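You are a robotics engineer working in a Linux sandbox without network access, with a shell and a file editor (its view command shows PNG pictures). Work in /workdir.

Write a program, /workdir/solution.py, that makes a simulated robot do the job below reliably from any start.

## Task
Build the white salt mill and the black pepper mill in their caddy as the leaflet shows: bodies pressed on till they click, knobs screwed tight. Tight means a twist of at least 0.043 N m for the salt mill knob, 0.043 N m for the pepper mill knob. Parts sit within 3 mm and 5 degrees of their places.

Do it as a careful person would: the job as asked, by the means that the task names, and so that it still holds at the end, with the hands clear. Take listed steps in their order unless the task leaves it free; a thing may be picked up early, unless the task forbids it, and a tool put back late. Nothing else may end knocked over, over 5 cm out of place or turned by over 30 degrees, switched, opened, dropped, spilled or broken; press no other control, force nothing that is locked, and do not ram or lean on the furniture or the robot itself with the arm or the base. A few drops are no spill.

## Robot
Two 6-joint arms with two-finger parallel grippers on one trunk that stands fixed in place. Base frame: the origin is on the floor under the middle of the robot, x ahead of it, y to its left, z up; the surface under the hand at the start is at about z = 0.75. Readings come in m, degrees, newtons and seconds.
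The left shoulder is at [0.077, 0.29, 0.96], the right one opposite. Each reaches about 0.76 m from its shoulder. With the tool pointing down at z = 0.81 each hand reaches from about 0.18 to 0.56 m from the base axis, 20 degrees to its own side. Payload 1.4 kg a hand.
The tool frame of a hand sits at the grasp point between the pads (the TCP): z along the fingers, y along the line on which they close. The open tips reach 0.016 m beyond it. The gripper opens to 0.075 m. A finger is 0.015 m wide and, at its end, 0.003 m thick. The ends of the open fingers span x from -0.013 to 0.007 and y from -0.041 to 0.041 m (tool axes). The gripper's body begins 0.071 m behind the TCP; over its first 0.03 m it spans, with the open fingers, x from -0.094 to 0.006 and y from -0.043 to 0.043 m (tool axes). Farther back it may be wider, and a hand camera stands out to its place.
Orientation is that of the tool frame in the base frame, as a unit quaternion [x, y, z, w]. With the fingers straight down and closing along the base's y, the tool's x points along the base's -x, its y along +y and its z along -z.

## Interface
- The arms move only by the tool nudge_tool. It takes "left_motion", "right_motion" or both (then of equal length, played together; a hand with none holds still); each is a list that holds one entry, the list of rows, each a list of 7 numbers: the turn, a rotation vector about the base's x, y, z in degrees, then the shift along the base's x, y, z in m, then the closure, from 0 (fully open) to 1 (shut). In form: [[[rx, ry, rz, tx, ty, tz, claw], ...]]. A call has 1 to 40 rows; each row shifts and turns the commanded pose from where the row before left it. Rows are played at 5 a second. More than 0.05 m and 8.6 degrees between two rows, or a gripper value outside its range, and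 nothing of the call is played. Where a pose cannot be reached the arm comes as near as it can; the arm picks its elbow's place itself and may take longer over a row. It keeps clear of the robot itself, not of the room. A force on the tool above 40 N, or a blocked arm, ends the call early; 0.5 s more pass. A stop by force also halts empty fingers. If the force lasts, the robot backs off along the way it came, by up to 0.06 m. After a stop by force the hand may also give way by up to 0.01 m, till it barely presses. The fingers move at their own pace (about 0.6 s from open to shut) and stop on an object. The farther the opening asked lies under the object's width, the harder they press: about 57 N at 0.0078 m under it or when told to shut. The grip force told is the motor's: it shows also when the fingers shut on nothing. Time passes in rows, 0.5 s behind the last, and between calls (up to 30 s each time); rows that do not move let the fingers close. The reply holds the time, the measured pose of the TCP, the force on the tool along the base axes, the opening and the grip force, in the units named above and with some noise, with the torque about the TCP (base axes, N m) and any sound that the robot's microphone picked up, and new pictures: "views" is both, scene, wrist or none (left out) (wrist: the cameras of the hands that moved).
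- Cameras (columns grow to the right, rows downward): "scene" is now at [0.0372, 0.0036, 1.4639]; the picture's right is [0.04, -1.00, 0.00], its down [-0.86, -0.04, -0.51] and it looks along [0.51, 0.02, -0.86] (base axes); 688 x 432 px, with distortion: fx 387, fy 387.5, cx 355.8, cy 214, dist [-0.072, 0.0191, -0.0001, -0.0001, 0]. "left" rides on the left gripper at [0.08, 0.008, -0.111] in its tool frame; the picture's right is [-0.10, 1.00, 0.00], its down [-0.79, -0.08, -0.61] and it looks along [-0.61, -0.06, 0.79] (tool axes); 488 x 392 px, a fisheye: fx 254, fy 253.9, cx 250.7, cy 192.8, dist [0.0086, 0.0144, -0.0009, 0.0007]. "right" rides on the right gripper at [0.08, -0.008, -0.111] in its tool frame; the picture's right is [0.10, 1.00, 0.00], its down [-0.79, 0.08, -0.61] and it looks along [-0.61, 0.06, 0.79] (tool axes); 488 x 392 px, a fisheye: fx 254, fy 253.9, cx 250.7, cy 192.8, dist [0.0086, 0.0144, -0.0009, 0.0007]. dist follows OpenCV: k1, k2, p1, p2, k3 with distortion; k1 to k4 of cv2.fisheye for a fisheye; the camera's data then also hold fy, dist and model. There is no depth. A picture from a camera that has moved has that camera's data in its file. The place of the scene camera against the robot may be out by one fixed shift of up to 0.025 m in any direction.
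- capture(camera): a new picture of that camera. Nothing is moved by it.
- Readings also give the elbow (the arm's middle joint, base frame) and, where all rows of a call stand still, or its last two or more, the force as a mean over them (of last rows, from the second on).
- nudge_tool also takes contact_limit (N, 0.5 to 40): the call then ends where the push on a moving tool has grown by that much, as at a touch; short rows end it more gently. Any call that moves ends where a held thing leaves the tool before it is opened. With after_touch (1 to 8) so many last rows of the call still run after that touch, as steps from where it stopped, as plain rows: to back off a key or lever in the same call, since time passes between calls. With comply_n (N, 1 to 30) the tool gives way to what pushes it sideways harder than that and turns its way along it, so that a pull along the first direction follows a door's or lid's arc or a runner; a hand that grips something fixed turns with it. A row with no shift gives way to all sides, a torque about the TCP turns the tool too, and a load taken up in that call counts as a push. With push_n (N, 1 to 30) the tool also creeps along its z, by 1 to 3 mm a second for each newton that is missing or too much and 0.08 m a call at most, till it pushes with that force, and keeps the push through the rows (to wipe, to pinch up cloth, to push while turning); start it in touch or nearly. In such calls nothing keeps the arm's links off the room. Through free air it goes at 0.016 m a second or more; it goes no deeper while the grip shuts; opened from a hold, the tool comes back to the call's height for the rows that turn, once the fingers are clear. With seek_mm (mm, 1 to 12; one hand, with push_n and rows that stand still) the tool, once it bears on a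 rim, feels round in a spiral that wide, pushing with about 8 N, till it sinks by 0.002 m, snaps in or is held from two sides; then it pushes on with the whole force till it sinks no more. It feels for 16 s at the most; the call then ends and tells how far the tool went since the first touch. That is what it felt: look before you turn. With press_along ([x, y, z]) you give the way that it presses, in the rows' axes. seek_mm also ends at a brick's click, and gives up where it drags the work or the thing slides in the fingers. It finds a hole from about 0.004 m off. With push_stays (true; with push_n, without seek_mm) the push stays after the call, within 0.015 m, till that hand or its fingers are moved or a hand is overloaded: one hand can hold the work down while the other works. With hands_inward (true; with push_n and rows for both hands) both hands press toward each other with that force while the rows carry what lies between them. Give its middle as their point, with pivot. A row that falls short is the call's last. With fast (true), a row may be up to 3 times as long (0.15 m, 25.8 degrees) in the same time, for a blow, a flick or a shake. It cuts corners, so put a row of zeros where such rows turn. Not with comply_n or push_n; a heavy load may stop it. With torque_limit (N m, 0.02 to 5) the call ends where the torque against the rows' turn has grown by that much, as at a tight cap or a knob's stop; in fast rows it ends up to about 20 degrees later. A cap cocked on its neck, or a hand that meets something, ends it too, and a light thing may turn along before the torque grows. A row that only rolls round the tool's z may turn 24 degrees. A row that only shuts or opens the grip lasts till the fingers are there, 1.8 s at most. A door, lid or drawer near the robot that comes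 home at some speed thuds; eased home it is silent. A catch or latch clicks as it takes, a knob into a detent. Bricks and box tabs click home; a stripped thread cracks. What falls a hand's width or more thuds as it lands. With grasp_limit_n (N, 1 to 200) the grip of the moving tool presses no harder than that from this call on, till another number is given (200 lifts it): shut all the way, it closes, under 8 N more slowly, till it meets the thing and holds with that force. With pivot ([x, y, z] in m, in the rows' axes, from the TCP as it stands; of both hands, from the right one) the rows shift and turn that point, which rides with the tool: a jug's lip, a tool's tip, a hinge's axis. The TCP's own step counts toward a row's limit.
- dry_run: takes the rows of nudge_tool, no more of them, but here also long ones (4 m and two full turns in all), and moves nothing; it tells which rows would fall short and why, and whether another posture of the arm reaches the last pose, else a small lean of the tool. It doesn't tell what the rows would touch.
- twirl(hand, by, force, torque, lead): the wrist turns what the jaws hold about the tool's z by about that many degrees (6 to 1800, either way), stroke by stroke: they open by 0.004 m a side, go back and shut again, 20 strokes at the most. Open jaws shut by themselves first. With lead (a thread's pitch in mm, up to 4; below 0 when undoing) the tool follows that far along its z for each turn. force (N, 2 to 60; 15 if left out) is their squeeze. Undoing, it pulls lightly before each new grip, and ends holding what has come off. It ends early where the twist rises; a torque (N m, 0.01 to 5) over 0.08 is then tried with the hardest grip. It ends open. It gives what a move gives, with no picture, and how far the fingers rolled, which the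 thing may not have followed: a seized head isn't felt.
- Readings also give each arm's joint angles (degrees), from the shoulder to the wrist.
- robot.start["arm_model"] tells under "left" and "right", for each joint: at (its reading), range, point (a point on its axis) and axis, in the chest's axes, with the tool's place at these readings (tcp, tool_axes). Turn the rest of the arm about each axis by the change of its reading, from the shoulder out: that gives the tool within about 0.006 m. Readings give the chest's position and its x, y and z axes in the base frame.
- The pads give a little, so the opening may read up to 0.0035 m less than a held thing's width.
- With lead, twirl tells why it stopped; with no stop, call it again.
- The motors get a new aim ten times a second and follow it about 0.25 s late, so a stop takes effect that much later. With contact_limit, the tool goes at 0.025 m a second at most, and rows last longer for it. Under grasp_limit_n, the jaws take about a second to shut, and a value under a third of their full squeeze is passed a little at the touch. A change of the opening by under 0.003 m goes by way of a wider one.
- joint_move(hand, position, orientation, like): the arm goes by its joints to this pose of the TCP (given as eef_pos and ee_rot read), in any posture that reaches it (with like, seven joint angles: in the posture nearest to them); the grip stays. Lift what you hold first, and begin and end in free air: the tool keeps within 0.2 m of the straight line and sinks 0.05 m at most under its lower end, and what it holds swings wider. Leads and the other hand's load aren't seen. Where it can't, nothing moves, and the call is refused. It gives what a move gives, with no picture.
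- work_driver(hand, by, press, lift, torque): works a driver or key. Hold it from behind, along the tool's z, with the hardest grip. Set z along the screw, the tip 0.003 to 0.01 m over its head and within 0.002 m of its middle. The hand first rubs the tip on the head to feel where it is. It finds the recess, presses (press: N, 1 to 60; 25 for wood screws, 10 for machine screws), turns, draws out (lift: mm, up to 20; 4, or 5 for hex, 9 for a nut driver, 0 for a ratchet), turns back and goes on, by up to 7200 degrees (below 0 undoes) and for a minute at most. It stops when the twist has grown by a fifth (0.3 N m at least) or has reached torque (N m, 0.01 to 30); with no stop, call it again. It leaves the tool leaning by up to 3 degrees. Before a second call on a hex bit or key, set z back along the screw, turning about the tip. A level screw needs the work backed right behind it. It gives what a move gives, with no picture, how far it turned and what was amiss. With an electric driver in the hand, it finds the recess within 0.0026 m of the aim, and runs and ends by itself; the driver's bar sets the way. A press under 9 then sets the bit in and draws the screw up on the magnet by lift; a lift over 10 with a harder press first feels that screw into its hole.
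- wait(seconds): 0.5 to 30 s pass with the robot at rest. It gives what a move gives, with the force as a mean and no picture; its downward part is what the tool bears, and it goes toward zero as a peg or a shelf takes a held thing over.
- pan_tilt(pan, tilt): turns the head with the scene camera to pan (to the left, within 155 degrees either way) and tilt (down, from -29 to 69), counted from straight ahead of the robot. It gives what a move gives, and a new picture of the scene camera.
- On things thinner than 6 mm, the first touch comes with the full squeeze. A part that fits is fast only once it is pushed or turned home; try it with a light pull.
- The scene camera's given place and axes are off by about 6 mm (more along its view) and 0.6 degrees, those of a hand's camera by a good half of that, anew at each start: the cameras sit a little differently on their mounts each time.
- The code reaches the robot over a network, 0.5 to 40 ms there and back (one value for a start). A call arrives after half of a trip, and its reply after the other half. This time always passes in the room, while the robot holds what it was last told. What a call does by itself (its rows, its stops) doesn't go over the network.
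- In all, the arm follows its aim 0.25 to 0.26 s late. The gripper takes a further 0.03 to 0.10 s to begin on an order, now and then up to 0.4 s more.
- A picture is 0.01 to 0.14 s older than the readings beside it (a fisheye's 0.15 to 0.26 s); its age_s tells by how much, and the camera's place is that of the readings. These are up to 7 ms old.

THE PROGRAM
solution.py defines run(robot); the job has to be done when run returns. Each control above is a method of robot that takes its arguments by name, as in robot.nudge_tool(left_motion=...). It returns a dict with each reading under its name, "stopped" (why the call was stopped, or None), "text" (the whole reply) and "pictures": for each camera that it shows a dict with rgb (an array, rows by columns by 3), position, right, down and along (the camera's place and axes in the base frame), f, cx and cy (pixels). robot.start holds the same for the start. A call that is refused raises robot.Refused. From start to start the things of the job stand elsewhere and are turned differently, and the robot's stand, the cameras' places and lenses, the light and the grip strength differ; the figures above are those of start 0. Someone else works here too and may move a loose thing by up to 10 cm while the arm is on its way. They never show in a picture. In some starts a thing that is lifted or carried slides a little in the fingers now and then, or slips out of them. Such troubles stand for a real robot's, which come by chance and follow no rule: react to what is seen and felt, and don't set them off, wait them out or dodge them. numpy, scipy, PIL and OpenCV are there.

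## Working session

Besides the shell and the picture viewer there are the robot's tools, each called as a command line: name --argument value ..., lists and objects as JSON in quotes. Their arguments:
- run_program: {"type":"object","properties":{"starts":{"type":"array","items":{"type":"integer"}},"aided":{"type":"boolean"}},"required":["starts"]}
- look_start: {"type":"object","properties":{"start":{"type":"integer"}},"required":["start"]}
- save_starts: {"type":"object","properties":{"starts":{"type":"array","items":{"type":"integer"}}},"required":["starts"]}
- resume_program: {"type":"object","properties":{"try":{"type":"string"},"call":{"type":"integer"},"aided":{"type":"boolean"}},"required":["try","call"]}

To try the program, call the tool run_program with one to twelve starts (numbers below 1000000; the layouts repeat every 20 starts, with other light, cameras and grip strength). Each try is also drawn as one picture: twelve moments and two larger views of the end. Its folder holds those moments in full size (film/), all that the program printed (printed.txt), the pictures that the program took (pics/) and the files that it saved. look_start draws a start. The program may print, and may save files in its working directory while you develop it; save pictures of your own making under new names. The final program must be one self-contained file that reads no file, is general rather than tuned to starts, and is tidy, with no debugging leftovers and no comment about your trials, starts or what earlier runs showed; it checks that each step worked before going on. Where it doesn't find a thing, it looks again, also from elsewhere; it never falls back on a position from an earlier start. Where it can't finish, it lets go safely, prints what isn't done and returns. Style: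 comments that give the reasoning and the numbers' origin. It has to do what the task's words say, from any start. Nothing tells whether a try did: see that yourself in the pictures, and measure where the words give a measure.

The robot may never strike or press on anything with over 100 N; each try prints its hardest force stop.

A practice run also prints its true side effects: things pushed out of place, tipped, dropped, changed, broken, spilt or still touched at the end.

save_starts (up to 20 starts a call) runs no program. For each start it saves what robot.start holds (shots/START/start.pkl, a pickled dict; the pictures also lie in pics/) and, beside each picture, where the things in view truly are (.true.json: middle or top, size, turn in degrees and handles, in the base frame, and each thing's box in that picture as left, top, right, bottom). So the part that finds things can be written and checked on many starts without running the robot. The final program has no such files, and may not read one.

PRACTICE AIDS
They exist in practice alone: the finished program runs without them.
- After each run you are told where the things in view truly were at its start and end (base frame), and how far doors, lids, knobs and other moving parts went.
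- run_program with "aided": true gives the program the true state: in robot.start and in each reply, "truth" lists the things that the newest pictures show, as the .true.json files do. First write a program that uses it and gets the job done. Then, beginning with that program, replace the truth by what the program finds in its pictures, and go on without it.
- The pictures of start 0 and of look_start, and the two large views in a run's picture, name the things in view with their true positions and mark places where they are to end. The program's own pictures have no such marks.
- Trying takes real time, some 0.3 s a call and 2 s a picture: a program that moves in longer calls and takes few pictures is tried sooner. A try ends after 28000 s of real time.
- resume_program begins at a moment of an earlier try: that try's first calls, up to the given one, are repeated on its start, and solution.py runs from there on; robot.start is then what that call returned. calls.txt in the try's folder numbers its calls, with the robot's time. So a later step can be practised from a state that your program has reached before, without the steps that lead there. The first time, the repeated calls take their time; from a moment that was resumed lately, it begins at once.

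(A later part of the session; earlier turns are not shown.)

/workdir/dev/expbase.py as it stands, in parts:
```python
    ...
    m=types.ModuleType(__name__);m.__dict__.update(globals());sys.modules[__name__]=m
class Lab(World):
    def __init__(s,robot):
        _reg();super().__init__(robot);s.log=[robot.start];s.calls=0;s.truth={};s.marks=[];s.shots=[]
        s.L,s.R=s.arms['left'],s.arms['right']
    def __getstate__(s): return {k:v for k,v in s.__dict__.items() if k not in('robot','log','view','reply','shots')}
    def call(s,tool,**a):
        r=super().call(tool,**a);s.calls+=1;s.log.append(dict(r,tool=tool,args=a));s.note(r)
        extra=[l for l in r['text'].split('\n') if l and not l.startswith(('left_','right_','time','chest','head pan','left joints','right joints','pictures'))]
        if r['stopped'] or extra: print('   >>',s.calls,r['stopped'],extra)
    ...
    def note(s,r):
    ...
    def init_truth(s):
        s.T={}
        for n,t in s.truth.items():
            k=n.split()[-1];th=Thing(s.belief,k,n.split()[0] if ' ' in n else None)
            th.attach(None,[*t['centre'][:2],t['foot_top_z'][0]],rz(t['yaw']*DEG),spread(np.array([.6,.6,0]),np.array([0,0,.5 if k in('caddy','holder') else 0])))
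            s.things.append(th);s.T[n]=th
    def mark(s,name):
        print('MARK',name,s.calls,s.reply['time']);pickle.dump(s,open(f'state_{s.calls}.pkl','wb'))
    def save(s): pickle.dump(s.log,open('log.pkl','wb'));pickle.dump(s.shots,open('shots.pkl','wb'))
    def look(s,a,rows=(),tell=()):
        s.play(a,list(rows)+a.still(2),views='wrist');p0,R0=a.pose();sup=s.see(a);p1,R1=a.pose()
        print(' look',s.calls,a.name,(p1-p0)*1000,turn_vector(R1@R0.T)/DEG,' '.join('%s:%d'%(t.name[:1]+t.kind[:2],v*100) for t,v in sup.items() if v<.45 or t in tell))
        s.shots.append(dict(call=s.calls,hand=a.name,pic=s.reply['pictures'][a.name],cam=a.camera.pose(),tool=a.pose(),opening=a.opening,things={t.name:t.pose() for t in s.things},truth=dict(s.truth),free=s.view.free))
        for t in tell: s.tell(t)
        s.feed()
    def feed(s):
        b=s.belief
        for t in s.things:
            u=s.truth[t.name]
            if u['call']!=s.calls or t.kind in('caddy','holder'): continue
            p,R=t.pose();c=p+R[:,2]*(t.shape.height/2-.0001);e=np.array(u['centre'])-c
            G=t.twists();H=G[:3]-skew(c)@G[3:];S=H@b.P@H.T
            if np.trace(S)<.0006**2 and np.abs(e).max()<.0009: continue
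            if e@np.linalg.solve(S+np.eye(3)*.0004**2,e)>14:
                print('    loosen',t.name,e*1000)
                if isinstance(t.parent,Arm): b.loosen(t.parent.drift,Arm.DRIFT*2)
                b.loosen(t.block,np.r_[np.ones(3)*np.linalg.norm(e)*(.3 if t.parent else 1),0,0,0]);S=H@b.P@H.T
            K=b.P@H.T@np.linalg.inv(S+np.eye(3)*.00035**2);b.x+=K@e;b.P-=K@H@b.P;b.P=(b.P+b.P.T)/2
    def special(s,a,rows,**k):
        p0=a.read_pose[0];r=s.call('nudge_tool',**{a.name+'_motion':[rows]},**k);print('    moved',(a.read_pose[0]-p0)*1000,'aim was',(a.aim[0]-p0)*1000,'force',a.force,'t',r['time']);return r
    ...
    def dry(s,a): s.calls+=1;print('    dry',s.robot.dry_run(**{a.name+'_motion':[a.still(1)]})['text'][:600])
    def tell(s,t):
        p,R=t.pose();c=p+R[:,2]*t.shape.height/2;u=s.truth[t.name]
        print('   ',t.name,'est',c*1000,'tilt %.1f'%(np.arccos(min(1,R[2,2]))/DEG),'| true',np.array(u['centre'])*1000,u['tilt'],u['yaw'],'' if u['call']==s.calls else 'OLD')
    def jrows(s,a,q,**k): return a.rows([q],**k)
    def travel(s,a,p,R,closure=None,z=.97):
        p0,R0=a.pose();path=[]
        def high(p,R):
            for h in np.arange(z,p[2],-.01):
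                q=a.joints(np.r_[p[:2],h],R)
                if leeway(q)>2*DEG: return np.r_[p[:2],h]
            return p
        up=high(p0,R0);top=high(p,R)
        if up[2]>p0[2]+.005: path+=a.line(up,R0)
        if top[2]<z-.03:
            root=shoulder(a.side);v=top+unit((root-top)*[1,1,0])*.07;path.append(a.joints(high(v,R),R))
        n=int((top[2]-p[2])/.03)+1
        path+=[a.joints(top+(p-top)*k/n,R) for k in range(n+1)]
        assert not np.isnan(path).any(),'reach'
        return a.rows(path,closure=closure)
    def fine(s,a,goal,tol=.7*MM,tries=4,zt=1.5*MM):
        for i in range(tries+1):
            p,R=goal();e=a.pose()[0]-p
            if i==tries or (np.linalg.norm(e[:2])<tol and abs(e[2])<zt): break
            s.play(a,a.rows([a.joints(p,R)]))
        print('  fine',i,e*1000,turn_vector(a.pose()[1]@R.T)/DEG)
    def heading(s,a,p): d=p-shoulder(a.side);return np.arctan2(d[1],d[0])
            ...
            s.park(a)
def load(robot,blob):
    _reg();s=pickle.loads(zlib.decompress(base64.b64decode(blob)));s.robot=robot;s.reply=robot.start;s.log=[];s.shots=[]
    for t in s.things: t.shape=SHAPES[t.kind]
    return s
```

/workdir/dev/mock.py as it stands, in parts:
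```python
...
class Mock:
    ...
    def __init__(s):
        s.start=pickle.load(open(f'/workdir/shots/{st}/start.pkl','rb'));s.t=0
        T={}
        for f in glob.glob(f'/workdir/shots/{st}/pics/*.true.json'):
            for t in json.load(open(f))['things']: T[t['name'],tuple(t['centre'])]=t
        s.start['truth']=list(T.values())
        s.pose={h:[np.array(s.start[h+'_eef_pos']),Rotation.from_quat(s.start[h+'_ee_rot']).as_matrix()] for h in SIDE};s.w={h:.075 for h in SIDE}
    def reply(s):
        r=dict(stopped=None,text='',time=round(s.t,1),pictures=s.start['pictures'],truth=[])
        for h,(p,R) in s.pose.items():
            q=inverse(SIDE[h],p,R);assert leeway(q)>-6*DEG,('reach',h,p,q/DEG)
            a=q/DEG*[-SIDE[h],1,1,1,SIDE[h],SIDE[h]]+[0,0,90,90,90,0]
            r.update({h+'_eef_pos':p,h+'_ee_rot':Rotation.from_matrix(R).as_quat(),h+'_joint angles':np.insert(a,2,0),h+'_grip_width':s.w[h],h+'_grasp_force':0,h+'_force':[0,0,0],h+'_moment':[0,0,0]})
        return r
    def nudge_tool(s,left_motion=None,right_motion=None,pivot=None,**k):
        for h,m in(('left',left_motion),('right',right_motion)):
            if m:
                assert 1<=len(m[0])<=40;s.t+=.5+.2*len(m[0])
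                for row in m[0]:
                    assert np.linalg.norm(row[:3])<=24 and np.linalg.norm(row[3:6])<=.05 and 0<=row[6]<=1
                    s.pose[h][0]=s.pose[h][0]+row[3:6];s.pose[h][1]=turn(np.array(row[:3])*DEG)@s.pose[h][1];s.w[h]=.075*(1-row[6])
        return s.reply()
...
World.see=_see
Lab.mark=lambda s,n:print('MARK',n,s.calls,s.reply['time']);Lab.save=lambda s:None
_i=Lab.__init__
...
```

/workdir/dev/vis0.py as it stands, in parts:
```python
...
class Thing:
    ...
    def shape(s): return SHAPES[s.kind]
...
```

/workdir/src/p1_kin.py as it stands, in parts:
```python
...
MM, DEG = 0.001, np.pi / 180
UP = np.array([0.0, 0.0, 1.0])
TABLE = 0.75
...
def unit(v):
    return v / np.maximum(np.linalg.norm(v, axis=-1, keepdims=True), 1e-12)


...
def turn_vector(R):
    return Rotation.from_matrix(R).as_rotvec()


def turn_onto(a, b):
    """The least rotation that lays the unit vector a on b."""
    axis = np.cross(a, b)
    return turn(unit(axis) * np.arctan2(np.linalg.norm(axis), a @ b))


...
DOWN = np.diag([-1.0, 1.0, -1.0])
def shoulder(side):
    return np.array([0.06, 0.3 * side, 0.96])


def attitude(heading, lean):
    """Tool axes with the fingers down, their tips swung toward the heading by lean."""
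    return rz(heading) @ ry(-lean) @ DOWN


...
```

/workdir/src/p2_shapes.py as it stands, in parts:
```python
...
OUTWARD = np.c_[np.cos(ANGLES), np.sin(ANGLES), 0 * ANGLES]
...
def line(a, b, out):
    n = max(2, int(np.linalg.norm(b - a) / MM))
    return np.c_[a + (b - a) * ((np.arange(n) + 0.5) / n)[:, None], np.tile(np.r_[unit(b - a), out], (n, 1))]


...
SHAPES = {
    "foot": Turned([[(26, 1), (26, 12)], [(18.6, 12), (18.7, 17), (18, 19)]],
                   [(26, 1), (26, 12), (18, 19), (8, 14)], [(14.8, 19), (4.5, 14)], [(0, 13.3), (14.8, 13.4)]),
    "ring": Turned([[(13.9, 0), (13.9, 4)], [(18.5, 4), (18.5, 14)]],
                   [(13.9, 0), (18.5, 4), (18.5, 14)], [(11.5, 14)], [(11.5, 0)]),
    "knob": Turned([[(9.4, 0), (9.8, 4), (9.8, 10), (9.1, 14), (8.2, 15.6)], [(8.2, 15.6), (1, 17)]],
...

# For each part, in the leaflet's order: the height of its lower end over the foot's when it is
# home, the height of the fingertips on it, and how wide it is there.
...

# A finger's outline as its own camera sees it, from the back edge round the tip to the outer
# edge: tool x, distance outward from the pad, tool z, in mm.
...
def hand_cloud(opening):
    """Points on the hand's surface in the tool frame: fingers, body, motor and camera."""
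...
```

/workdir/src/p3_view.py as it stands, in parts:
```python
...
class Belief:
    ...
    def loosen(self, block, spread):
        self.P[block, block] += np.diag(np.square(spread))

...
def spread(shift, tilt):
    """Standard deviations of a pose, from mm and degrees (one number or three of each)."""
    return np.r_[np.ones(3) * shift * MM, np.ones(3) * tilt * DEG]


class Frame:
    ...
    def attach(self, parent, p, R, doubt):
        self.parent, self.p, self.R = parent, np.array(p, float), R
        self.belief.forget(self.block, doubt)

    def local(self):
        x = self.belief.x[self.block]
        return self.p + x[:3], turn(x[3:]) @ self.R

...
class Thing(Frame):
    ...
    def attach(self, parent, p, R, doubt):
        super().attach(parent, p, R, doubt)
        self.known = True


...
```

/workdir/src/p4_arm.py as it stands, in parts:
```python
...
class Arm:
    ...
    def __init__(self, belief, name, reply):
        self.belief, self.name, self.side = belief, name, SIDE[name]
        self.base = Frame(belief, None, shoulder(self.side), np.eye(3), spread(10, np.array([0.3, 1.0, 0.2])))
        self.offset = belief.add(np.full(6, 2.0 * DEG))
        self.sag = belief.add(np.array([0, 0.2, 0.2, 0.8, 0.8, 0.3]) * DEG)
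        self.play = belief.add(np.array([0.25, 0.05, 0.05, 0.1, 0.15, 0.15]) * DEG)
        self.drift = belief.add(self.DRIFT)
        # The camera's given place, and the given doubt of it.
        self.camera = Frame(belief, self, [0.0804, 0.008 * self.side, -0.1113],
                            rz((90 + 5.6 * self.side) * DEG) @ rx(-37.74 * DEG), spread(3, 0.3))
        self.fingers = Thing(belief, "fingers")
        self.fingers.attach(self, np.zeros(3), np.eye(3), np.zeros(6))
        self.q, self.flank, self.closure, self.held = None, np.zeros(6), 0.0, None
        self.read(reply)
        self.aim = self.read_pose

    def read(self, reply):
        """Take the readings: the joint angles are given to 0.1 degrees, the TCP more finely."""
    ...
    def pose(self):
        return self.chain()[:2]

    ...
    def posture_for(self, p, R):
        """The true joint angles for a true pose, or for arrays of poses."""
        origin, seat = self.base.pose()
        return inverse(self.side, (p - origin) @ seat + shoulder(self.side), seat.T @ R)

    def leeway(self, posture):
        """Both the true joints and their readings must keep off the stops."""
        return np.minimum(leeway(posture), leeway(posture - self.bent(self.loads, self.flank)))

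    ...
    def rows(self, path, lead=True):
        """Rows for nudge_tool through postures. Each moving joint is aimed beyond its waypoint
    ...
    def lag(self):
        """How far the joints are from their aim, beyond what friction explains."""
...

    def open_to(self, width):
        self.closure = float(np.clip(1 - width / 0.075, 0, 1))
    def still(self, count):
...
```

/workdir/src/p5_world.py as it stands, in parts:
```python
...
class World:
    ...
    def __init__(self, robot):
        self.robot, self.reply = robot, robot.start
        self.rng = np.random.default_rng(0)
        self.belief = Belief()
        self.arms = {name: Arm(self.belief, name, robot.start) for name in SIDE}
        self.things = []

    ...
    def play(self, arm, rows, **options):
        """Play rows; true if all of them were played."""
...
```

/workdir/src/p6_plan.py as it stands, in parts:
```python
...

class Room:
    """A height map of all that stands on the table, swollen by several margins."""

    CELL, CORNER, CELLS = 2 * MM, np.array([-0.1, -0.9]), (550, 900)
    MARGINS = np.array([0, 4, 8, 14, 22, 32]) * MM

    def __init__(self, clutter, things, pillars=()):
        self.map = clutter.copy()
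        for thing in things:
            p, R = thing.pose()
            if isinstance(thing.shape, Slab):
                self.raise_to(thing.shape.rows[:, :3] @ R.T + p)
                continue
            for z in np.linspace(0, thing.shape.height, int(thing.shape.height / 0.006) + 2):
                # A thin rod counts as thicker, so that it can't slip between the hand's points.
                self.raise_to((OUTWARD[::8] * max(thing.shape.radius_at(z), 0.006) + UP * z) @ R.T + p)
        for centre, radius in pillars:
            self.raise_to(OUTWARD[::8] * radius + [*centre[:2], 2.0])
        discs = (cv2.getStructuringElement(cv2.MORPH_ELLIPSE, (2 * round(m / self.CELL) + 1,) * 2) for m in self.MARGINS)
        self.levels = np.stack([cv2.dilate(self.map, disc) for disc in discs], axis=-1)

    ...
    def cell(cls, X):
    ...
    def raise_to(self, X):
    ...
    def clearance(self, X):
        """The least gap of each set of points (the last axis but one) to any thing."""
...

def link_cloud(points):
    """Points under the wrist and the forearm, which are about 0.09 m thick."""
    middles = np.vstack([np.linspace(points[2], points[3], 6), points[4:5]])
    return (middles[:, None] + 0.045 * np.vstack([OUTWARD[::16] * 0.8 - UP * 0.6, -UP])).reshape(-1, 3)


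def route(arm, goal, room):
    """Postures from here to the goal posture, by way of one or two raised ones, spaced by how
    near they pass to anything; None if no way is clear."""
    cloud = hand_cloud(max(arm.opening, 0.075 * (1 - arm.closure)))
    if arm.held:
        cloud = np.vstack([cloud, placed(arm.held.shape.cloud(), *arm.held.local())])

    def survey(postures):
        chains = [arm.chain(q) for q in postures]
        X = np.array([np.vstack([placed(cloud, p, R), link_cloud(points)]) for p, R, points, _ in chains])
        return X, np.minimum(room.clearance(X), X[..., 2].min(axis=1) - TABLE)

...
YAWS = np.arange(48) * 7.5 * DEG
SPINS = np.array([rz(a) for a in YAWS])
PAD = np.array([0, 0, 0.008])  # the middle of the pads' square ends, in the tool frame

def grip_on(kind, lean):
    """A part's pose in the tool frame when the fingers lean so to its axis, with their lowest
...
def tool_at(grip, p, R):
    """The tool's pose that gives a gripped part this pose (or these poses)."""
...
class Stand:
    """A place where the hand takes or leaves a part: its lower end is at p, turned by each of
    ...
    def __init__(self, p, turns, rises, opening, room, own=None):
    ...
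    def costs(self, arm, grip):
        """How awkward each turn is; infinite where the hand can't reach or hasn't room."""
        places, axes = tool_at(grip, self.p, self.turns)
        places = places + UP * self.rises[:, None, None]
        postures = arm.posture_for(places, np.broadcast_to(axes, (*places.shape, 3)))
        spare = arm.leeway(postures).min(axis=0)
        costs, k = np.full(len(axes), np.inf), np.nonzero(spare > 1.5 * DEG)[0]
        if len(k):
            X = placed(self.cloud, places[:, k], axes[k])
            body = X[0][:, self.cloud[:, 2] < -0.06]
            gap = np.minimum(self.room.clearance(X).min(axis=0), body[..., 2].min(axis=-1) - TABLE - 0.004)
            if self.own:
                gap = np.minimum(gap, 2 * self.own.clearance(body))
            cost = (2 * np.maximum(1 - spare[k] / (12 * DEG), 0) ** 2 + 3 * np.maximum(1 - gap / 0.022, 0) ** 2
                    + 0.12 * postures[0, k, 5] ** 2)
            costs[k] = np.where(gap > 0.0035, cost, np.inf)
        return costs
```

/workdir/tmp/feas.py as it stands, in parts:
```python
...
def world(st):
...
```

```bash
cd /workdir; export OMP_NUM_THREADS=1; python3 - <<'E'
__name__='x'
exec(open('tmp/feas.py').read())
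for st in(5,6):
    w=world(st)
    for t in w.things:
        p=t.pose()[0];print(st,t.name,p[:2],'%.3f %.3f'%tuple(np.linalg.norm((p-shoulder(s))[:2]) for s in(1,-1)))
print('min gaps')
for st in range(20):
    w=world(st);o=[]
    for t in w.things:
        if t.kind in('shaft','caddy','holder'): continue
        for u in w.things:
            if u is not t and u.kind not in('caddy','holder') and u.name<t.name or u.kind=='shaft': o.append((np.linalg.norm((t.pose()[0]-u.pose()[0])[:2]),t.name,u.name))
    print(st,['%.0f %s-%s'%(d*1000,a,b) for d,a,b in sorted(o)[:2]],'shafts',[round(min(np.linalg.norm((w.T[m+' shaft'].pose()[0]-shoulder(s))[:2]) for s in(1,-1)),3) for m in('salt','pepper')])
E
```

```text
5 salt ring [0.34 0.25] 0.279 0.616
5 salt foot [0.58 0.2 ] 0.526 0.722
5 salt knob [0.33 0.16] 0.301 0.531
5 salt spring [0.5 0.1] 0.484 0.599
5 salt shaft [0.65 0.07] 0.630 0.696
5 salt head [0.53 0.05] 0.537 0.586
5 holder [0.65 0.04] 0.647 0.686
5 salt body [0.38 0.04] 0.411 0.464
5 pepper shaft [0.66 0.01] 0.665 0.677
5 caddy [ 0.49 -0.1 ] 0.584 0.473
5 pepper ring [ 0.58 -0.18] 0.708 0.530
5 pepper spring [ 0.63 -0.2 ] 0.755 0.576
5 pepper head [ 0.3 -0.2] 0.558 0.264
5 pepper foot [ 0.54 -0.28] 0.747 0.476
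5 pepper body [ 0.73 -0.29] 0.894 0.674
5 pepper knob [ 0.41 -0.32] 0.713 0.348
skip pulp sweep
6 salt body [0.63 0.4 ] 0.581 0.901
6 salt knob [0.48 0.38] 0.432 0.800
6 salt head [0.46 0.29] 0.397 0.713
6 salt ring [0.59 0.28] 0.528 0.787
6 salt foot [0.68 0.2 ] 0.626 0.794
6 salt spring [0.56 0.19] 0.511 0.698
6 caddy [0.43 0.1 ] 0.423 0.549
6 salt shaft [0.66 0.08] 0.641 0.714
6 pepper knob [0.52 0.03] 0.535 0.564
6 pepper shaft [0.67 0.02] 0.673 0.694
6 pepper ring [ 0.64 -0.06] 0.680 0.624
6 pepper body [ 0.54 -0.06] 0.604 0.538
6 pepper spring [ 0.43 -0.11] 0.556 0.420
6 pepper head [ 0.66 -0.19] 0.775 0.615
6 pepper foot [ 0.49 -0.22] 0.675 0.443
min gaps
0 ['53 pepper spring-pepper body', '85 salt spring-salt knob'] shafts [np.float64(0.572), np.float64(0.6)]
skip pulp sweep
1 ['84 salt foot-pepper ring', '88 pepper head-pepper body'] shafts [np.float64(0.558), np.float64(0.529)]
2 ['88 salt foot-salt body', '102 salt head-pepper body'] shafts [np.float64(0.585), np.float64(0.619)]
skip juicer jug
3 ['89 salt ring-salt knob', '92 salt body-pepper shaft'] shafts [np.float64(0.522), np.float64(0.485)]
4 ['46 salt spring-salt knob', '85 pepper ring-pepper knob'] shafts [np.float64(0.5), np.float64(0.527)]
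5 ['52 pepper spring-pepper ring', '66 salt spring-salt head'] shafts [np.float64(0.63), np.float64(0.665)]
skip pulp sweep
6 ['90 salt knob-salt head', '92 pepper knob-pepper body'] shafts [np.float64(0.641), np.float64(0.673)]
skip juicer jug
7 ['74 salt spring-salt ring', '82 pepper body-pepper shaft'] shafts [np.float64(0.623), np.float64(0.598)]
8 ['60 salt knob-salt body', '63 pepper spring-pepper knob'] shafts [np.float64(0.579), np.float64(0.586)]
9 ['54 salt spring-salt knob', '69 pepper spring-pepper ring'] shafts [np.float64(0.63), np.float64(0.6)]
10 ['54 salt spring-salt knob', '74 pepper spring-pepper knob'] shafts [np.float64(0.631), np.float64(0.626)]
11 ['56 pepper spring-pepper ring', '63 salt knob-salt shaft'] shafts [np.float64(0.6), np.float64(0.592)]
12 ['72 salt spring-salt knob', '75 salt knob-salt head'] shafts [np.float64(0.559), np.float64(0.594)]
skip juicer jug
13 ['69 salt spring-salt head', '80 pepper ring-pepper body'] shafts [np.float64(0.628), np.float64(0.643)]
skip juicer jug
14 ['63 salt spring-salt ring', '68 pepper spring-pepper body'] shafts [np.float64(0.612), np.float64(0.635)]
skip pulp sweep
15 ['46 salt spring-salt ring', '57 salt ring-pepper knob'] shafts [np.float64(0.605), np.float64(0.633)]
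16 ['63 salt knob-salt shaft', '79 salt spring-salt ring'] shafts [np.float64(0.575), np.float64(0.595)]
skip juicer jug
17 ['57 salt ring-salt knob', '62 pepper spring-pepper knob'] shafts [np.float64(0.515), np.float64(0.534)]
18 ['64 pepper knob-pepper foot', '66 pepper spring-pepper knob'] shafts [np.float64(0.481), np.float64(0.443)]
skip pulp sweep
19 ['68 salt head-pepper knob', '79 salt head-pepper ring'] shafts [np.float64(0.63), np.float64(0.642)]
```

```bash
cd /workdir; export OMP_NUM_THREADS=1; python3 - <<'E'
s=open('src/p6_plan.py').read()
s=s.replace("def __init__(self, clutter, things, pillars=()):","def __init__(self, clutter, things):")
s=s.replace('''        for centre, radius in pillars:
            self.raise_to(OUTWARD[::8] * radius + [*centre[:2], 2.0])
''','')
s=s.replace('''def link_cloud(points):''','''def robot_gap(arm, X):
    """The gap of sets of points to the trunk and to the other hand at its resting place."""
    x, y = X[..., 0], X[..., 1] * arm.side
    return np.minimum(np.hypot(x, y) - 0.13, np.hypot(x - REST[0] + 0.02, y + REST[1]) - 0.12).min(axis=-1)


def link_cloud(points):''')
s=s.replace("return X, np.minimum(room.clearance(X), X[..., 2].min(axis=1) - TABLE)","return X, np.min([room.clearance(X), robot_gap(arm, X), X[..., 2].min(axis=1) - TABLE], axis=0)")
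s=s.replace("gap = np.minimum(self.room.clearance(X).min(axis=0), body[..., 2].min(axis=-1) - TABLE - 0.004)","gap = np.min([*self.room.clearance(X), robot_gap(arm, body), body[..., 2].min(axis=-1) - TABLE - 0.004], axis=0)")
s=s.replace("class Room:",'''REST = np.array([0.2, 0.33, 1.0])  # the left hand's resting place, out of the head's view


class Room:''')
s=s.replace("PAD = np.array","LEANS = np.arange(-35, 61, 5) * DEG\nPAD = np.array")
s=s.replace('''    cloud = hand_cloud(max(arm.opening, 0.075 * (1 - arm.closure)))''','''    cloud = hand_cloud(round(max(arm.opening, 0.075 * (1 - arm.closure)), 3))''')
open('src/p6_plan.py','w').write(s)
s=open('src/p2_shapes.py').read()
a=s.index("# For each part, in the leaflet");b=s.index("# A finger's outline as")
s=s[:a]+'''# For each part, in the leaflet's order and in mm: the height of its lower end over the foot's
# when it is home; the height of the fingertips on it; its width there; and how far over its
# seat it is let go and first lined up (ring, spring, body and head pass the shaft's tip).
Part = namedtuple("Part", "seat grip width low high")
PARTS = {kind: Part(*np.array(sizes) * MM) for kind, sizes in {
    "foot": (0, 4, 52, 2, 35), "shaft": (3.7, 58, 5, 0, 40), "ring": (15, 4.5, 37, 3, 135),
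    "spring": (27.7, 4, 12.5, 3, 122), "body": (12, 66, 46, -2, 138), "head": (94, 7.5, 48, 0, 58),
    "knob": (128, 3.5, 19.5, -2, 28)}.items()}

'''+s[b:]
open('src/p2_shapes.py','w').write(s)
E
cat > src/p7_hands.py <<'E'

# ---------------------------------------------------------------- moving, taking and leaving

class Setback(Exception):
    """A step didn't work out as planned; the job goes on from what is then seen."""


class Hands(World):
    def room(self, without=()):
        return Room(self.clutter, [t for t in self.things
                                   if t.known and t not in without and not isinstance(t.parent, Arm)])

    def look(self, arm, rows=()):
        """Play rows, come to rest, and learn from the hand's picture."""
        self.play(arm, [*rows, *arm.still(2)], views="wrist")
        if arm.lag() > 1.0 * DEG:
            self.play(arm, arm.still(4), views="wrist")
        return self.see(arm)

    def way_to(self, arm, p, R):
        """Rows that bring the hand through free air to a pose."""
        other = next(a for a in self.arms.values() if a is not arm)
        if not other.resting:
            self.rest(other)
        goal = arm.posture_for(p, R)
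        path = route(arm, goal, self.room()) if arm.leeway(goal) > -2 * DEG else None
        if path is None:
            raise Setback(f"no clear way for the {arm.name} hand")
        arm.resting = False
        return arm.rows(path)

    def rest(self, arm):
        path = route(arm, arm.posture_for(REST * [1, arm.side, 1], DOWN), self.room())
        if path is None:
            raise Setback(f"no clear way back for the {arm.name} hand")
        self.play(arm, arm.rows(path))
        arm.resting = True

    def steer(self, arm, goal, across, along=1.5 * MM, tries=4):
        """Correct the tool's pose till it is this near to goal(); returns the miss."""
        for left in range(tries, -1, -1):
            p, R = goal()
            miss = arm.pose()[0] - p
            if not left or np.hypot(*miss[:2]) < across and abs(miss[2]) < along:
                return miss
            self.play(arm, arm.rows(arm.line(p, R)) or arm.still(1))

    def pick_stand(self, thing, turns=SPINS):
        width = PARTS[thing.kind].width
        return Stand(thing.pose()[0], turns, (0, 0.02, 0.045), min(width + 0.022, 0.075), self.room([thing]))

    def take(self, arm, thing, grip, spin, force=25):
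        """Grip a part so, with the hand turned by spin, and lift it a little."""
        part = PARTS[thing.kind]

        def goal(rise=0.0):
            return tool_at(grip, thing.pose()[0] + UP * rise, spin)

        arm.open_to(part.width + 0.022)
        self.look(arm, self.way_to(arm, *goal(0.045)))
        self.look(arm, arm.rows(arm.line(*goal(0.006), step=0.013)))
        self.steer(arm, goal, 1.3 * MM, 1.3 * MM, 3)
        arm.open_to(0)
        self.play(arm, arm.still(4), grasp_limit_n=force)
        if abs(arm.opening - part.width + 0.001) > 0.0035:
            raise Setback(f"the fingers didn't close on the {thing.name}")
        # The fingers centre the part and square it to their faces.
        (p, R), (origin, axes) = thing.pose(), arm.pose()
        p, R = (p - origin) @ axes, axes.T @ R
        height = (PAD - p) @ R[:, 2]
        middle = (p + height * R[:, 2]) * [1, 0, 1]
        R = turn_onto(R[:, 2], unit(R[:, 2] * [1, 0, 1])) @ R
        thing.attach(arm, middle - height * R[:, 2], R, spread(np.array([1.2, 0.5, 1.0]), np.array([0.6, 1.2, 0.3])))
        arm.held = thing
        self.look(arm, arm.rows(arm.line(origin + UP * 0.035, axes, step=0.009)))

    def upright(self, arm, p, R):
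        """The tool pose near the axes R that holds the part in the hand upright on p."""
        place, axes = arm.held.local()
        R = turn_onto(R @ axes[:, 2], UP) @ R
        return p - R @ place, R

    def leave(self, arm, gap=0.012):
        thing = arm.held
        p, R = thing.pose()
        arm.open_to(arm.opening + gap)
        self.play(arm, arm.still(2))
        arm.held = None
        thing.attach(None, p, R, spread(1.5, 1))
E
sed -i 's/self.q, self.flank, self.closure, self.held = None, np.zeros(6), 0.0, None/self.q, self.flank, self.closure, self.held, self.resting = None, np.zeros(6), 0.0, None, False/' src/p4_arm.py
sed -i 's/        self.things = \[\]/        self.things, self.clutter = [], np.zeros(Room.CELLS, np.float32)/' src/p5_world.py
python3 - <<'E'
s=open('/workdir/dev/expbase.py').read()
a=s.index("    def look(s,a");b=s.index("    def feed(s)")
s=s[:a]+'''    watch=();feeding=True
    def see(s,a):
        p0,R0=a.pose();sup=super().see(a);p1,R1=a.pose();tell=s.watch
        print(' look',s.calls,a.name[0],(p1-p0)*1000,turn_vector(R1@R0.T)/DEG,'lag%.1f'%(a.lag()/DEG),' '.join('%s:%d'%(t.name[:1]+t.kind[:2],v*100) for t,v in sup.items() if v<.45 or t in tell))
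        s.shots.append(dict(call=s.calls,hand=a.name,pic=s.reply['pictures'][a.name],cam=a.camera.pose(),tool=a.pose(),opening=a.opening,things={t.name:t.pose() for t in s.things},truth=dict(s.truth),free=s.view.free))
        for t in tell: s.tell(t)
        if s.feeding: s.feed()
        return sup
'''+s[b:]
a=s.index("    def tell(s,t)");b=s.index("def load(")
s=s[:a]+'''    def tell(s,t):
        p,R=t.pose();c=p+R[:,2]*t.shape.height/2;u=s.truth[t.name]
        print('   ',t.name,'true',np.array(u['centre'])*1000,'tilt',u['tilt'],'yaw',u['yaw'],'| err',(c-u['centre'])*1000,'tilt %.1f'%(np.arccos(min(1,R[2,2]))/DEG),'' if u['call']==s.calls else 'OLD')
    def steer(s,*a,**k):
        c=s.calls;m=super().steer(*a,**k);print('  steer',s.calls-c,m*1000);return m
    def well(s,mill,z=0):
        p,R=s.T['caddy'].pose();sh=SHAPES['caddy'];return p+R@[*sh.wells[int(mill=='pepper')],sh.floor+z]
    def put_stand(s,t,mill,turns=SPINS):
        part=PARTS[t.kind];own=[u for u in s.things if getattr(u,'home',None)==mill]+[s.T['caddy']]
        return Stand(s.well(mill,part.seat),turns,np.linspace(part.low,part.high,4),part.width+.012,s.room(own+[t]),Room(s.clutter,own))
    def plan(s,t,mill,leans=LEANS,arms=None):
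        pick,put=s.pick_stand(t),s.put_stand(t,mill);res=[]
        for a in arms or s.arms.values():
            for lean in leans:
                g=grip_on(t.kind,lean);c1,c2=pick.costs(a,g),put.costs(a,g);res.append((c1.min()+c2.min()+.3*(lean/(40*DEG))**2,len(res),a,lean,g,c1.argmin(),c2.argmin()))
        c,_,a,lean,g,i,j=min(res);print('plan',t.name,a.name,'lean %.0f cost %.1f'%(lean/DEG,c),YAWS[[i,j]]/DEG);assert c<99
        return a,g,SPINS[i],tool_at(g,np.zeros(3),SPINS[j])[1]
    def begin(s):
        s.split=0.;s.note(s.robot.start);s.clutter[Room.cell(np.array([.79,0]))[0]:]=1.1
        for a in(s.L,s.R): s.play(a,a.rows([a.posture_for(REST*[1,a.side,1],DOWN)]));a.resting=True
        s.note(s.robot.capture(camera='scene'));s.calls+=1;print(len(s.truth),'things');s.init_truth()
        for a in(s.L,s.R):
            for p,az,lean in(((.40,.15,.98),0,10),((.38,.08,.95),50,0),((.5,.2,.95),-30,25)):
                p=np.array(p)*[1,a.side,1];d=p-shoulder(a.side);s.look(a,s.way_to(a,p,attitude(np.arctan2(d[1],d[0])+az*DEG*a.side,lean*DEG)))
'''+s[b:]
s=s.replace("class Lab(World)","class Lab(Hands)")
s=s.replace("not in('robot','log','view','reply','shots')","not in('robot','log','view','reply','shots','clutter')")
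s=s.replace("s.log=[];s.shots=[]\n","s.log=[];s.shots=[];s.clutter=np.zeros(Room.CELLS,np.float32);s.clutter[Room.cell(np.array([.79,0]))[0]:]=1.1\n")
open('/workdir/dev/expbase.py','w').write(s)
s=open('/workdir/dev/mock.py').read()
s=s.replace("Lab.mark=","Lab.feeding=False\n_t=Hands.take\ndef _take(s,a,t,*x,**k): s.robot.width=PARTS[t.kind].width;_t(s,a,t,*x,**k)\nHands.take=_take\nLab.mark=")
s=s.replace("s.w[h]=.075*(1-row[6])","s.w[h]=.075*(1-row[6]) if row[6]<1 else s.width")
s=s.replace("s.t=0\n","s.t=0;s.width=0\n")
s=s.replace("s.start['truth']=list(T.values())","s.start['truth']=[t for t in T.values()]")
open('/workdir/dev/mock.py','w').write(s)
E
cat > dev/exp4.py <<'E'
def foot(s,mill):
    t=s.T[mill+' foot'];s.watch=[t];a,grip,spin,R0=s.plan(t,mill);s.take(a,t,grip,spin)
    g=lambda up:(lambda:s.upright(a,s.well(mill,up),R0))
    s.look(a,s.way_to(a,*g(.035)()))
    s.look(a,a.rows(a.line(*g(.011)(),step=.01)));s.steer(a,g(.010),1*MM)
    s.play(a,a.rows(a.line(*g(0.001)(),step=.003)))
    s.leave(a);t.attach(None,s.well(mill),np.eye(3),spread(np.array([1,1,.5]),0));t.home=mill;s.look(a,a.rows(a.line(a.pose()[0]+UP*.04,a.pose()[1])))
    print('  well',s.well(mill)*1000)
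def shaft(s,mill,offs):
    t=s.T[mill+' shaft'];f=s.T[mill+' foot'];s.watch=[t];a,grip,spin,R0=s.plan(t,mill);s.take(a,t,grip,spin,60)
    g=lambda up,o=(0,0):(lambda:s.upright(a,f.pose()[0]+UP*up+np.r_[o,0]*MM,R0))
    s.look(a,s.way_to(a,*g(.045)()))
    for k,o in enumerate(offs):
        s.look(a,a.rows(a.line(*g(.020,o)(),step=.01)));s.lag(a);s.steer(a,g(.017,o),.7*MM)
        print('  over',o,(t.pose()[0]-f.pose()[0])*1000)
        s.special(a,a.still(2),push_n=4,seek_mm=4,press_along=[0,0,-1])
        if k==0: s.dry(a)
        a.aim=a.read_pose
        s.look(a);print('  in',(t.pose()[0]-f.pose()[0])*1000,t.local()[0]*1000,turn_vector(t.local()[1])/DEG)
        if k<len(offs)-1: s.play(a,a.rows(a.line(a.pose()[0]+UP*.02,a.pose()[1],step=.006)));s.lag(a)
    s.mark(mill+' shaft in');s.watch=[t,f]
    s.leave(a,.022);s.belief.loosen(t.block,spread(0,2));t.home=mill;s.look(a);s.look(a,a.rows(a.line(a.pose()[0]+UP*.04,a.pose()[1],step=.015)))
    s.mark(mill+' shaft')
def run(robot):
    s=Lab(robot)
    try:
        s.begin();s.mark('begun')
        foot(s,'pepper');foot(s,'salt');s.mark('feet')
        shaft(s,'pepper',[(0,0),(2,0),(0,3),(0,0)]);shaft(s,'salt',[(0,0)])
    finally: s.save()
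E
./build.sh dev/expbase.py dev/exp4.py; time python3 dev/mock.py 4 | grep -v "look\|true" | tail -40
```

```text
  well [398.7 -18.2 760.4]
MARK feet 31 59.6
plan pepper shaft right lean 35 cost 0.3 [67.5 45. ]
  steer 1 [ 0. -0. -0.]
    lag  [-0. -0. -0.  0.  0. -0.] [0. 0. 0.]
  steer 1 [-0. -0. -0.]
  over (0, 0) [ 0. -0. 17.]
    moved [0. 0. 0.] aim was [0. 0. 0.] force [0 0 0] t 79.0
    dry 
  in [ 0. -0. 17.] [38.6  0.  63.1] [160.7 -36.4 -50.7]
    lag  [-0.  0. -0.  0.  0.  0.] [0. 0. 0.]
    lag  [-0.  0. -0.  0.  0. -0.] [0. 0. 0.]
  steer 1 [-0.  0. -0.]
  over (2, 0) [ 2.  0. 17.]
    moved [0. 0. 0.] aim was [0. 0. 0.] force [0 0 0] t 84.1
  in [ 2.  0. 17.] [38.6  0.  63.1] [160.7 -36.4 -50.7]
    lag  [ 0. -0. -0.  0.  0.  0.] [0. 0. 0.]
    lag  [-0.  0.  0. -0.  0.  0.] [0. 0. 0.]
  steer 1 [ 0.  0. -0.]
  over (0, 3) [ 0.  3. 17.]
    moved [0. 0. 0.] aim was [0. 0. 0.] force [0 0 0] t 89.2
  in [ 0.  3. 17.] [38.6  0.  63.1] [160.7 -36.4 -50.7]
    lag  [ 0.  0.  0. -0.  0.  0.] [0. 0. 0.]
    lag  [ 0. -0.  0.  0.  0.  0.] [0. 0. 0.]
  steer 1 [-0.  0. -0.]
  over (0, 0) [-0.  0. 17.]
    moved [0. 0. 0.] aim was [0. 0. 0.] force [0 0 0] t 94.3
  in [-0.  0. 17.] [38.6  0.  63.1] [160.7 -36.4 -50.7]
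MARK pepper shaft in 58 95.2
MARK pepper shaft 61 98.5
plan salt shaft left lean 10 cost 0.0 [337.5 315. ]
  steer 1 [0. 0. 0.]
    lag  [ 0.  0.  0. -0.  0.  0.] [0. 0. 0.]
  steer 1 [ 0.  0. -0.]
  over (0, 0) [ 0.  0. 17.]
    moved [0. 0. 0.] aim was [0. 0. 0.] force [0 0 0] t 117.1
    dry 
  in [ 0.  0. 17.] [11.4  0.  72.6] [  91.4 -144.9   -8. ]
MARK salt shaft in 73 118.0
MARK salt shaft 76 121.3
real	0m16.022s
user	0m15.574s
sys	0m0.435s
```

run_program --starts '[4]' --aided true

```text
start 4: the program ran to its end; ended at 272 s after 102 calls; force stops 0; side effects: pepper mill shaft on the floor; picture: runs/010_start4/film.png
truly, at the start (base frame, m): mill caddy middle [0.356, -0.012, 0.759], turned 177.0 degrees; salt mill foot middle [0.504, 0.216, 0.759], turned 128.0 degrees; salt grinder shaft middle [0.525, 0.117, 0.819], turned -87.0 degrees; salt grinder ring middle [0.695, 0.359, 0.757], turned -3.0 degrees; mill spring middle [0.425, 0.165, 0.758], turned 1.0 degrees; salt mill head middle [0.615, 0.033, 0.767], turned 9.0 degrees; pepper mill foot middle [0.384, -0.246, 0.759], turned -7.0 degrees; pepper grinder shaft middle [0.528, 0.057, 0.819], turned -87.0 degrees; pepper grinder ring middle [0.587, -0.246, 0.757], turned -12.0 degrees; mill spring middle [0.703, -0.303, 0.758], turned -147.0 degrees; pepper mill head middle [0.531, -0.154, 0.767], turned 16.0 degrees; salt mill body middle [0.516, 0.319, 0.794], turned -105.0 degrees; salt mill knob middle [0.405, 0.124, 0.758], turned -29.0 degrees; pepper mill body middle [0.53, -0.034, 0.794], turned 167.0 degrees; pepper mill knob middle [0.502, -0.241, 0.758], turned 51.0 degrees; shaft holder middle [0.527, 0.087, 0.756], turned -87.0 degrees
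truly, at the end (base frame, m): mill caddy middle [0.355, -0.014, 0.759], turned 179.0 degrees; salt mill foot middle [0.398, -0.019, 0.77], turned 39.0 degrees; salt grinder shaft middle [0.364, 0.026, 0.771], turned -145.0 degrees; mill spring middle [0.425, 0.165, 0.758], turned 1.0 degrees; salt mill head middle [0.615, 0.033, 0.767], turned 9.0 degrees; pepper mill foot middle [0.28, -0.082, 0.759], turned 32.0 degrees; pepper grinder ring middle [0.587, -0.246, 0.757], turned -12.0 degrees; mill spring middle [0.703, -0.303, 0.758], turned -147.0 degrees; pepper mill head middle [0.531, -0.154, 0.767], turned 16.0 degrees; salt mill body middle [0.516, 0.319, 0.794], turned -105.0 degrees; salt mill knob middle [0.405, 0.124, 0.758], turned -29.0 degrees; pepper mill body middle [0.53, -0.034, 0.794], turned 167.0 degrees; pepper mill knob middle [0.502, -0.241, 0.758], turned 51.0 degrees; shaft holder middle [0.527, 0.087, 0.756], turned -87.0 degrees; leaflet middle [0.779, 0.09, 0.883], turned -91.0 degrees; juicer jug middle [0.504, -0.523, 0.78], turned -174.0 degrees
tilt 5 yaw -135.0 | err [-1.6 -0.2  1.1] tilt 5.7 
    pepper foot true [278. -82. 765.] tilt 13 yaw 39.0 | err [-0.4 -0.3 -0.4] tilt 0.0 
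   >> 81 None ['heard: thud, thud']
 look 81 r [-0.2 -0.   0.1] [-0.   0.2 -0.2] lag1.9 pfo:39 psh:17
    pepper shaft true [ 182. -310.    7.] tilt 94 yaw -35.0 | err [ 87.3 240.6 830.4] tilt 5.7 
    pepper foot true [280. -82. 759.] tilt 0 yaw 32.0 | err [-2.3 -0.5  5.6] tilt 0.0 
    loosen pepper foot [ 2.3  0.5 -5.5]
    loosen pepper shaft [ -87.3 -240.6 -830.3]
MARK pepper shaft 81 220.7
plan salt shaft left lean 15 cost 0.0 [337.5 315. ]
 look 83 l [-1.9  0.1  0.1] [ 0.1  0.2 -0.1] lag0.4 cca:30 ssh:70
    salt shaft true [525. 117. 819.] tilt 0 yaw -87.0 | err [0.1 0.5 0. ] tilt 0.0 
 look 84 l [-0.7 -1.6  0.1] [-0.1  0.1 -0.1] lag0.6 cca:33 ssh:75
    salt shaft true [525. 117. 819.] tilt 0 yaw -87.0 | err [0.1 0.5 0. ] tilt 0.0 
  steer 3 [-3.4  0.9 -2.7]
 look 89 l [-1.1  0.5 -0.8] [0.1 0.3 0.1] lag0.7 cca:33 ssh:73
    salt shaft true [524. 118. 847.] tilt 2 yaw -114.0 | err [-0.6  0.7  0.2] tilt 1.3 
 look 90 l [ 0.2  0.8 -0.5] [0.  0.1 0. ] lag-0.0 cca:32 ssh:84
    salt shaft true [397. -17. 869.] tilt 0 yaw -137.0 | err [-0.7  0.1 -0.2] tilt 0.7 
 look 91 l [ 0.   0.3 -0.2] [-0.   0.1  0. ] lag0.3 cca:30 ssh:80
    salt shaft true [396. -17. 847.] tilt 0 yaw -136.0 | err [-0.5 -0.3  0.5] tilt 0.5 
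    lag  [-0.3  1.  -0.  -0.7 -0.1  0.3] [-0.9 -2.7 -7.5]
  steer 4 [-1.   0.3 -0.9]
  over (0, 0) [-1.3  0.2 16.1]
   >> 96 None ['the left tool went since the first touch: [-0.0006, -0.0005, -0.0003]']
    moved [ 1.9 -1.7 -3.9] aim was [ 1.7 -3.7  3.1] force [-0.   0.3  5.1] t 264.5
    dry every row is in reach
 look 98 l [-0.7 -0.7  0.4] [-0.1 -0.  -0.2] lag-0.3 cca:28 ssh:85
    salt shaft true [399. -21. 842.] tilt 4 yaw -136.0 | err [-0.6 -0.2  0.1] tilt 3.1 
  in [ 3.6 -4.3 14.3] [14.1  0.1 70.2] [  88.6 -140.3  -12.1]
MARK salt shaft in 98 265.4
 look 100 l [-0.  -0.1  0.1] [-0. -0.  0.] lag-0.3 cca:28 sfo:60 ssh:26
    salt shaft true [364.  26. 771.] tilt 107 yaw -145.0 | err [ 34.4 -47.2  71.1] tilt 3.1 
    salt foot true [398. -19. 770.] tilt 0 yaw 39.0 | err [-0.3 -0.1  0.4] tilt 0.0 
    loosen salt shaft [-34.4  47.2 -71. ]
 look 102 l [-0.3 -0.1 -0.2] [ 0.1  0.  -0.1] lag1.6 cca:29 sfo:57 ssh:40
    salt shaft true [364.  26. 771.] tilt 107 yaw -145.0 | err [0.1 0.3 0. ] tilt 2.2 
    salt foot true [398. -19. 770.] tilt 0 yaw 39.0 | err [-0.3 -0.1  0.4] tilt 0.0 
MARK salt shaft 102 271.7
```

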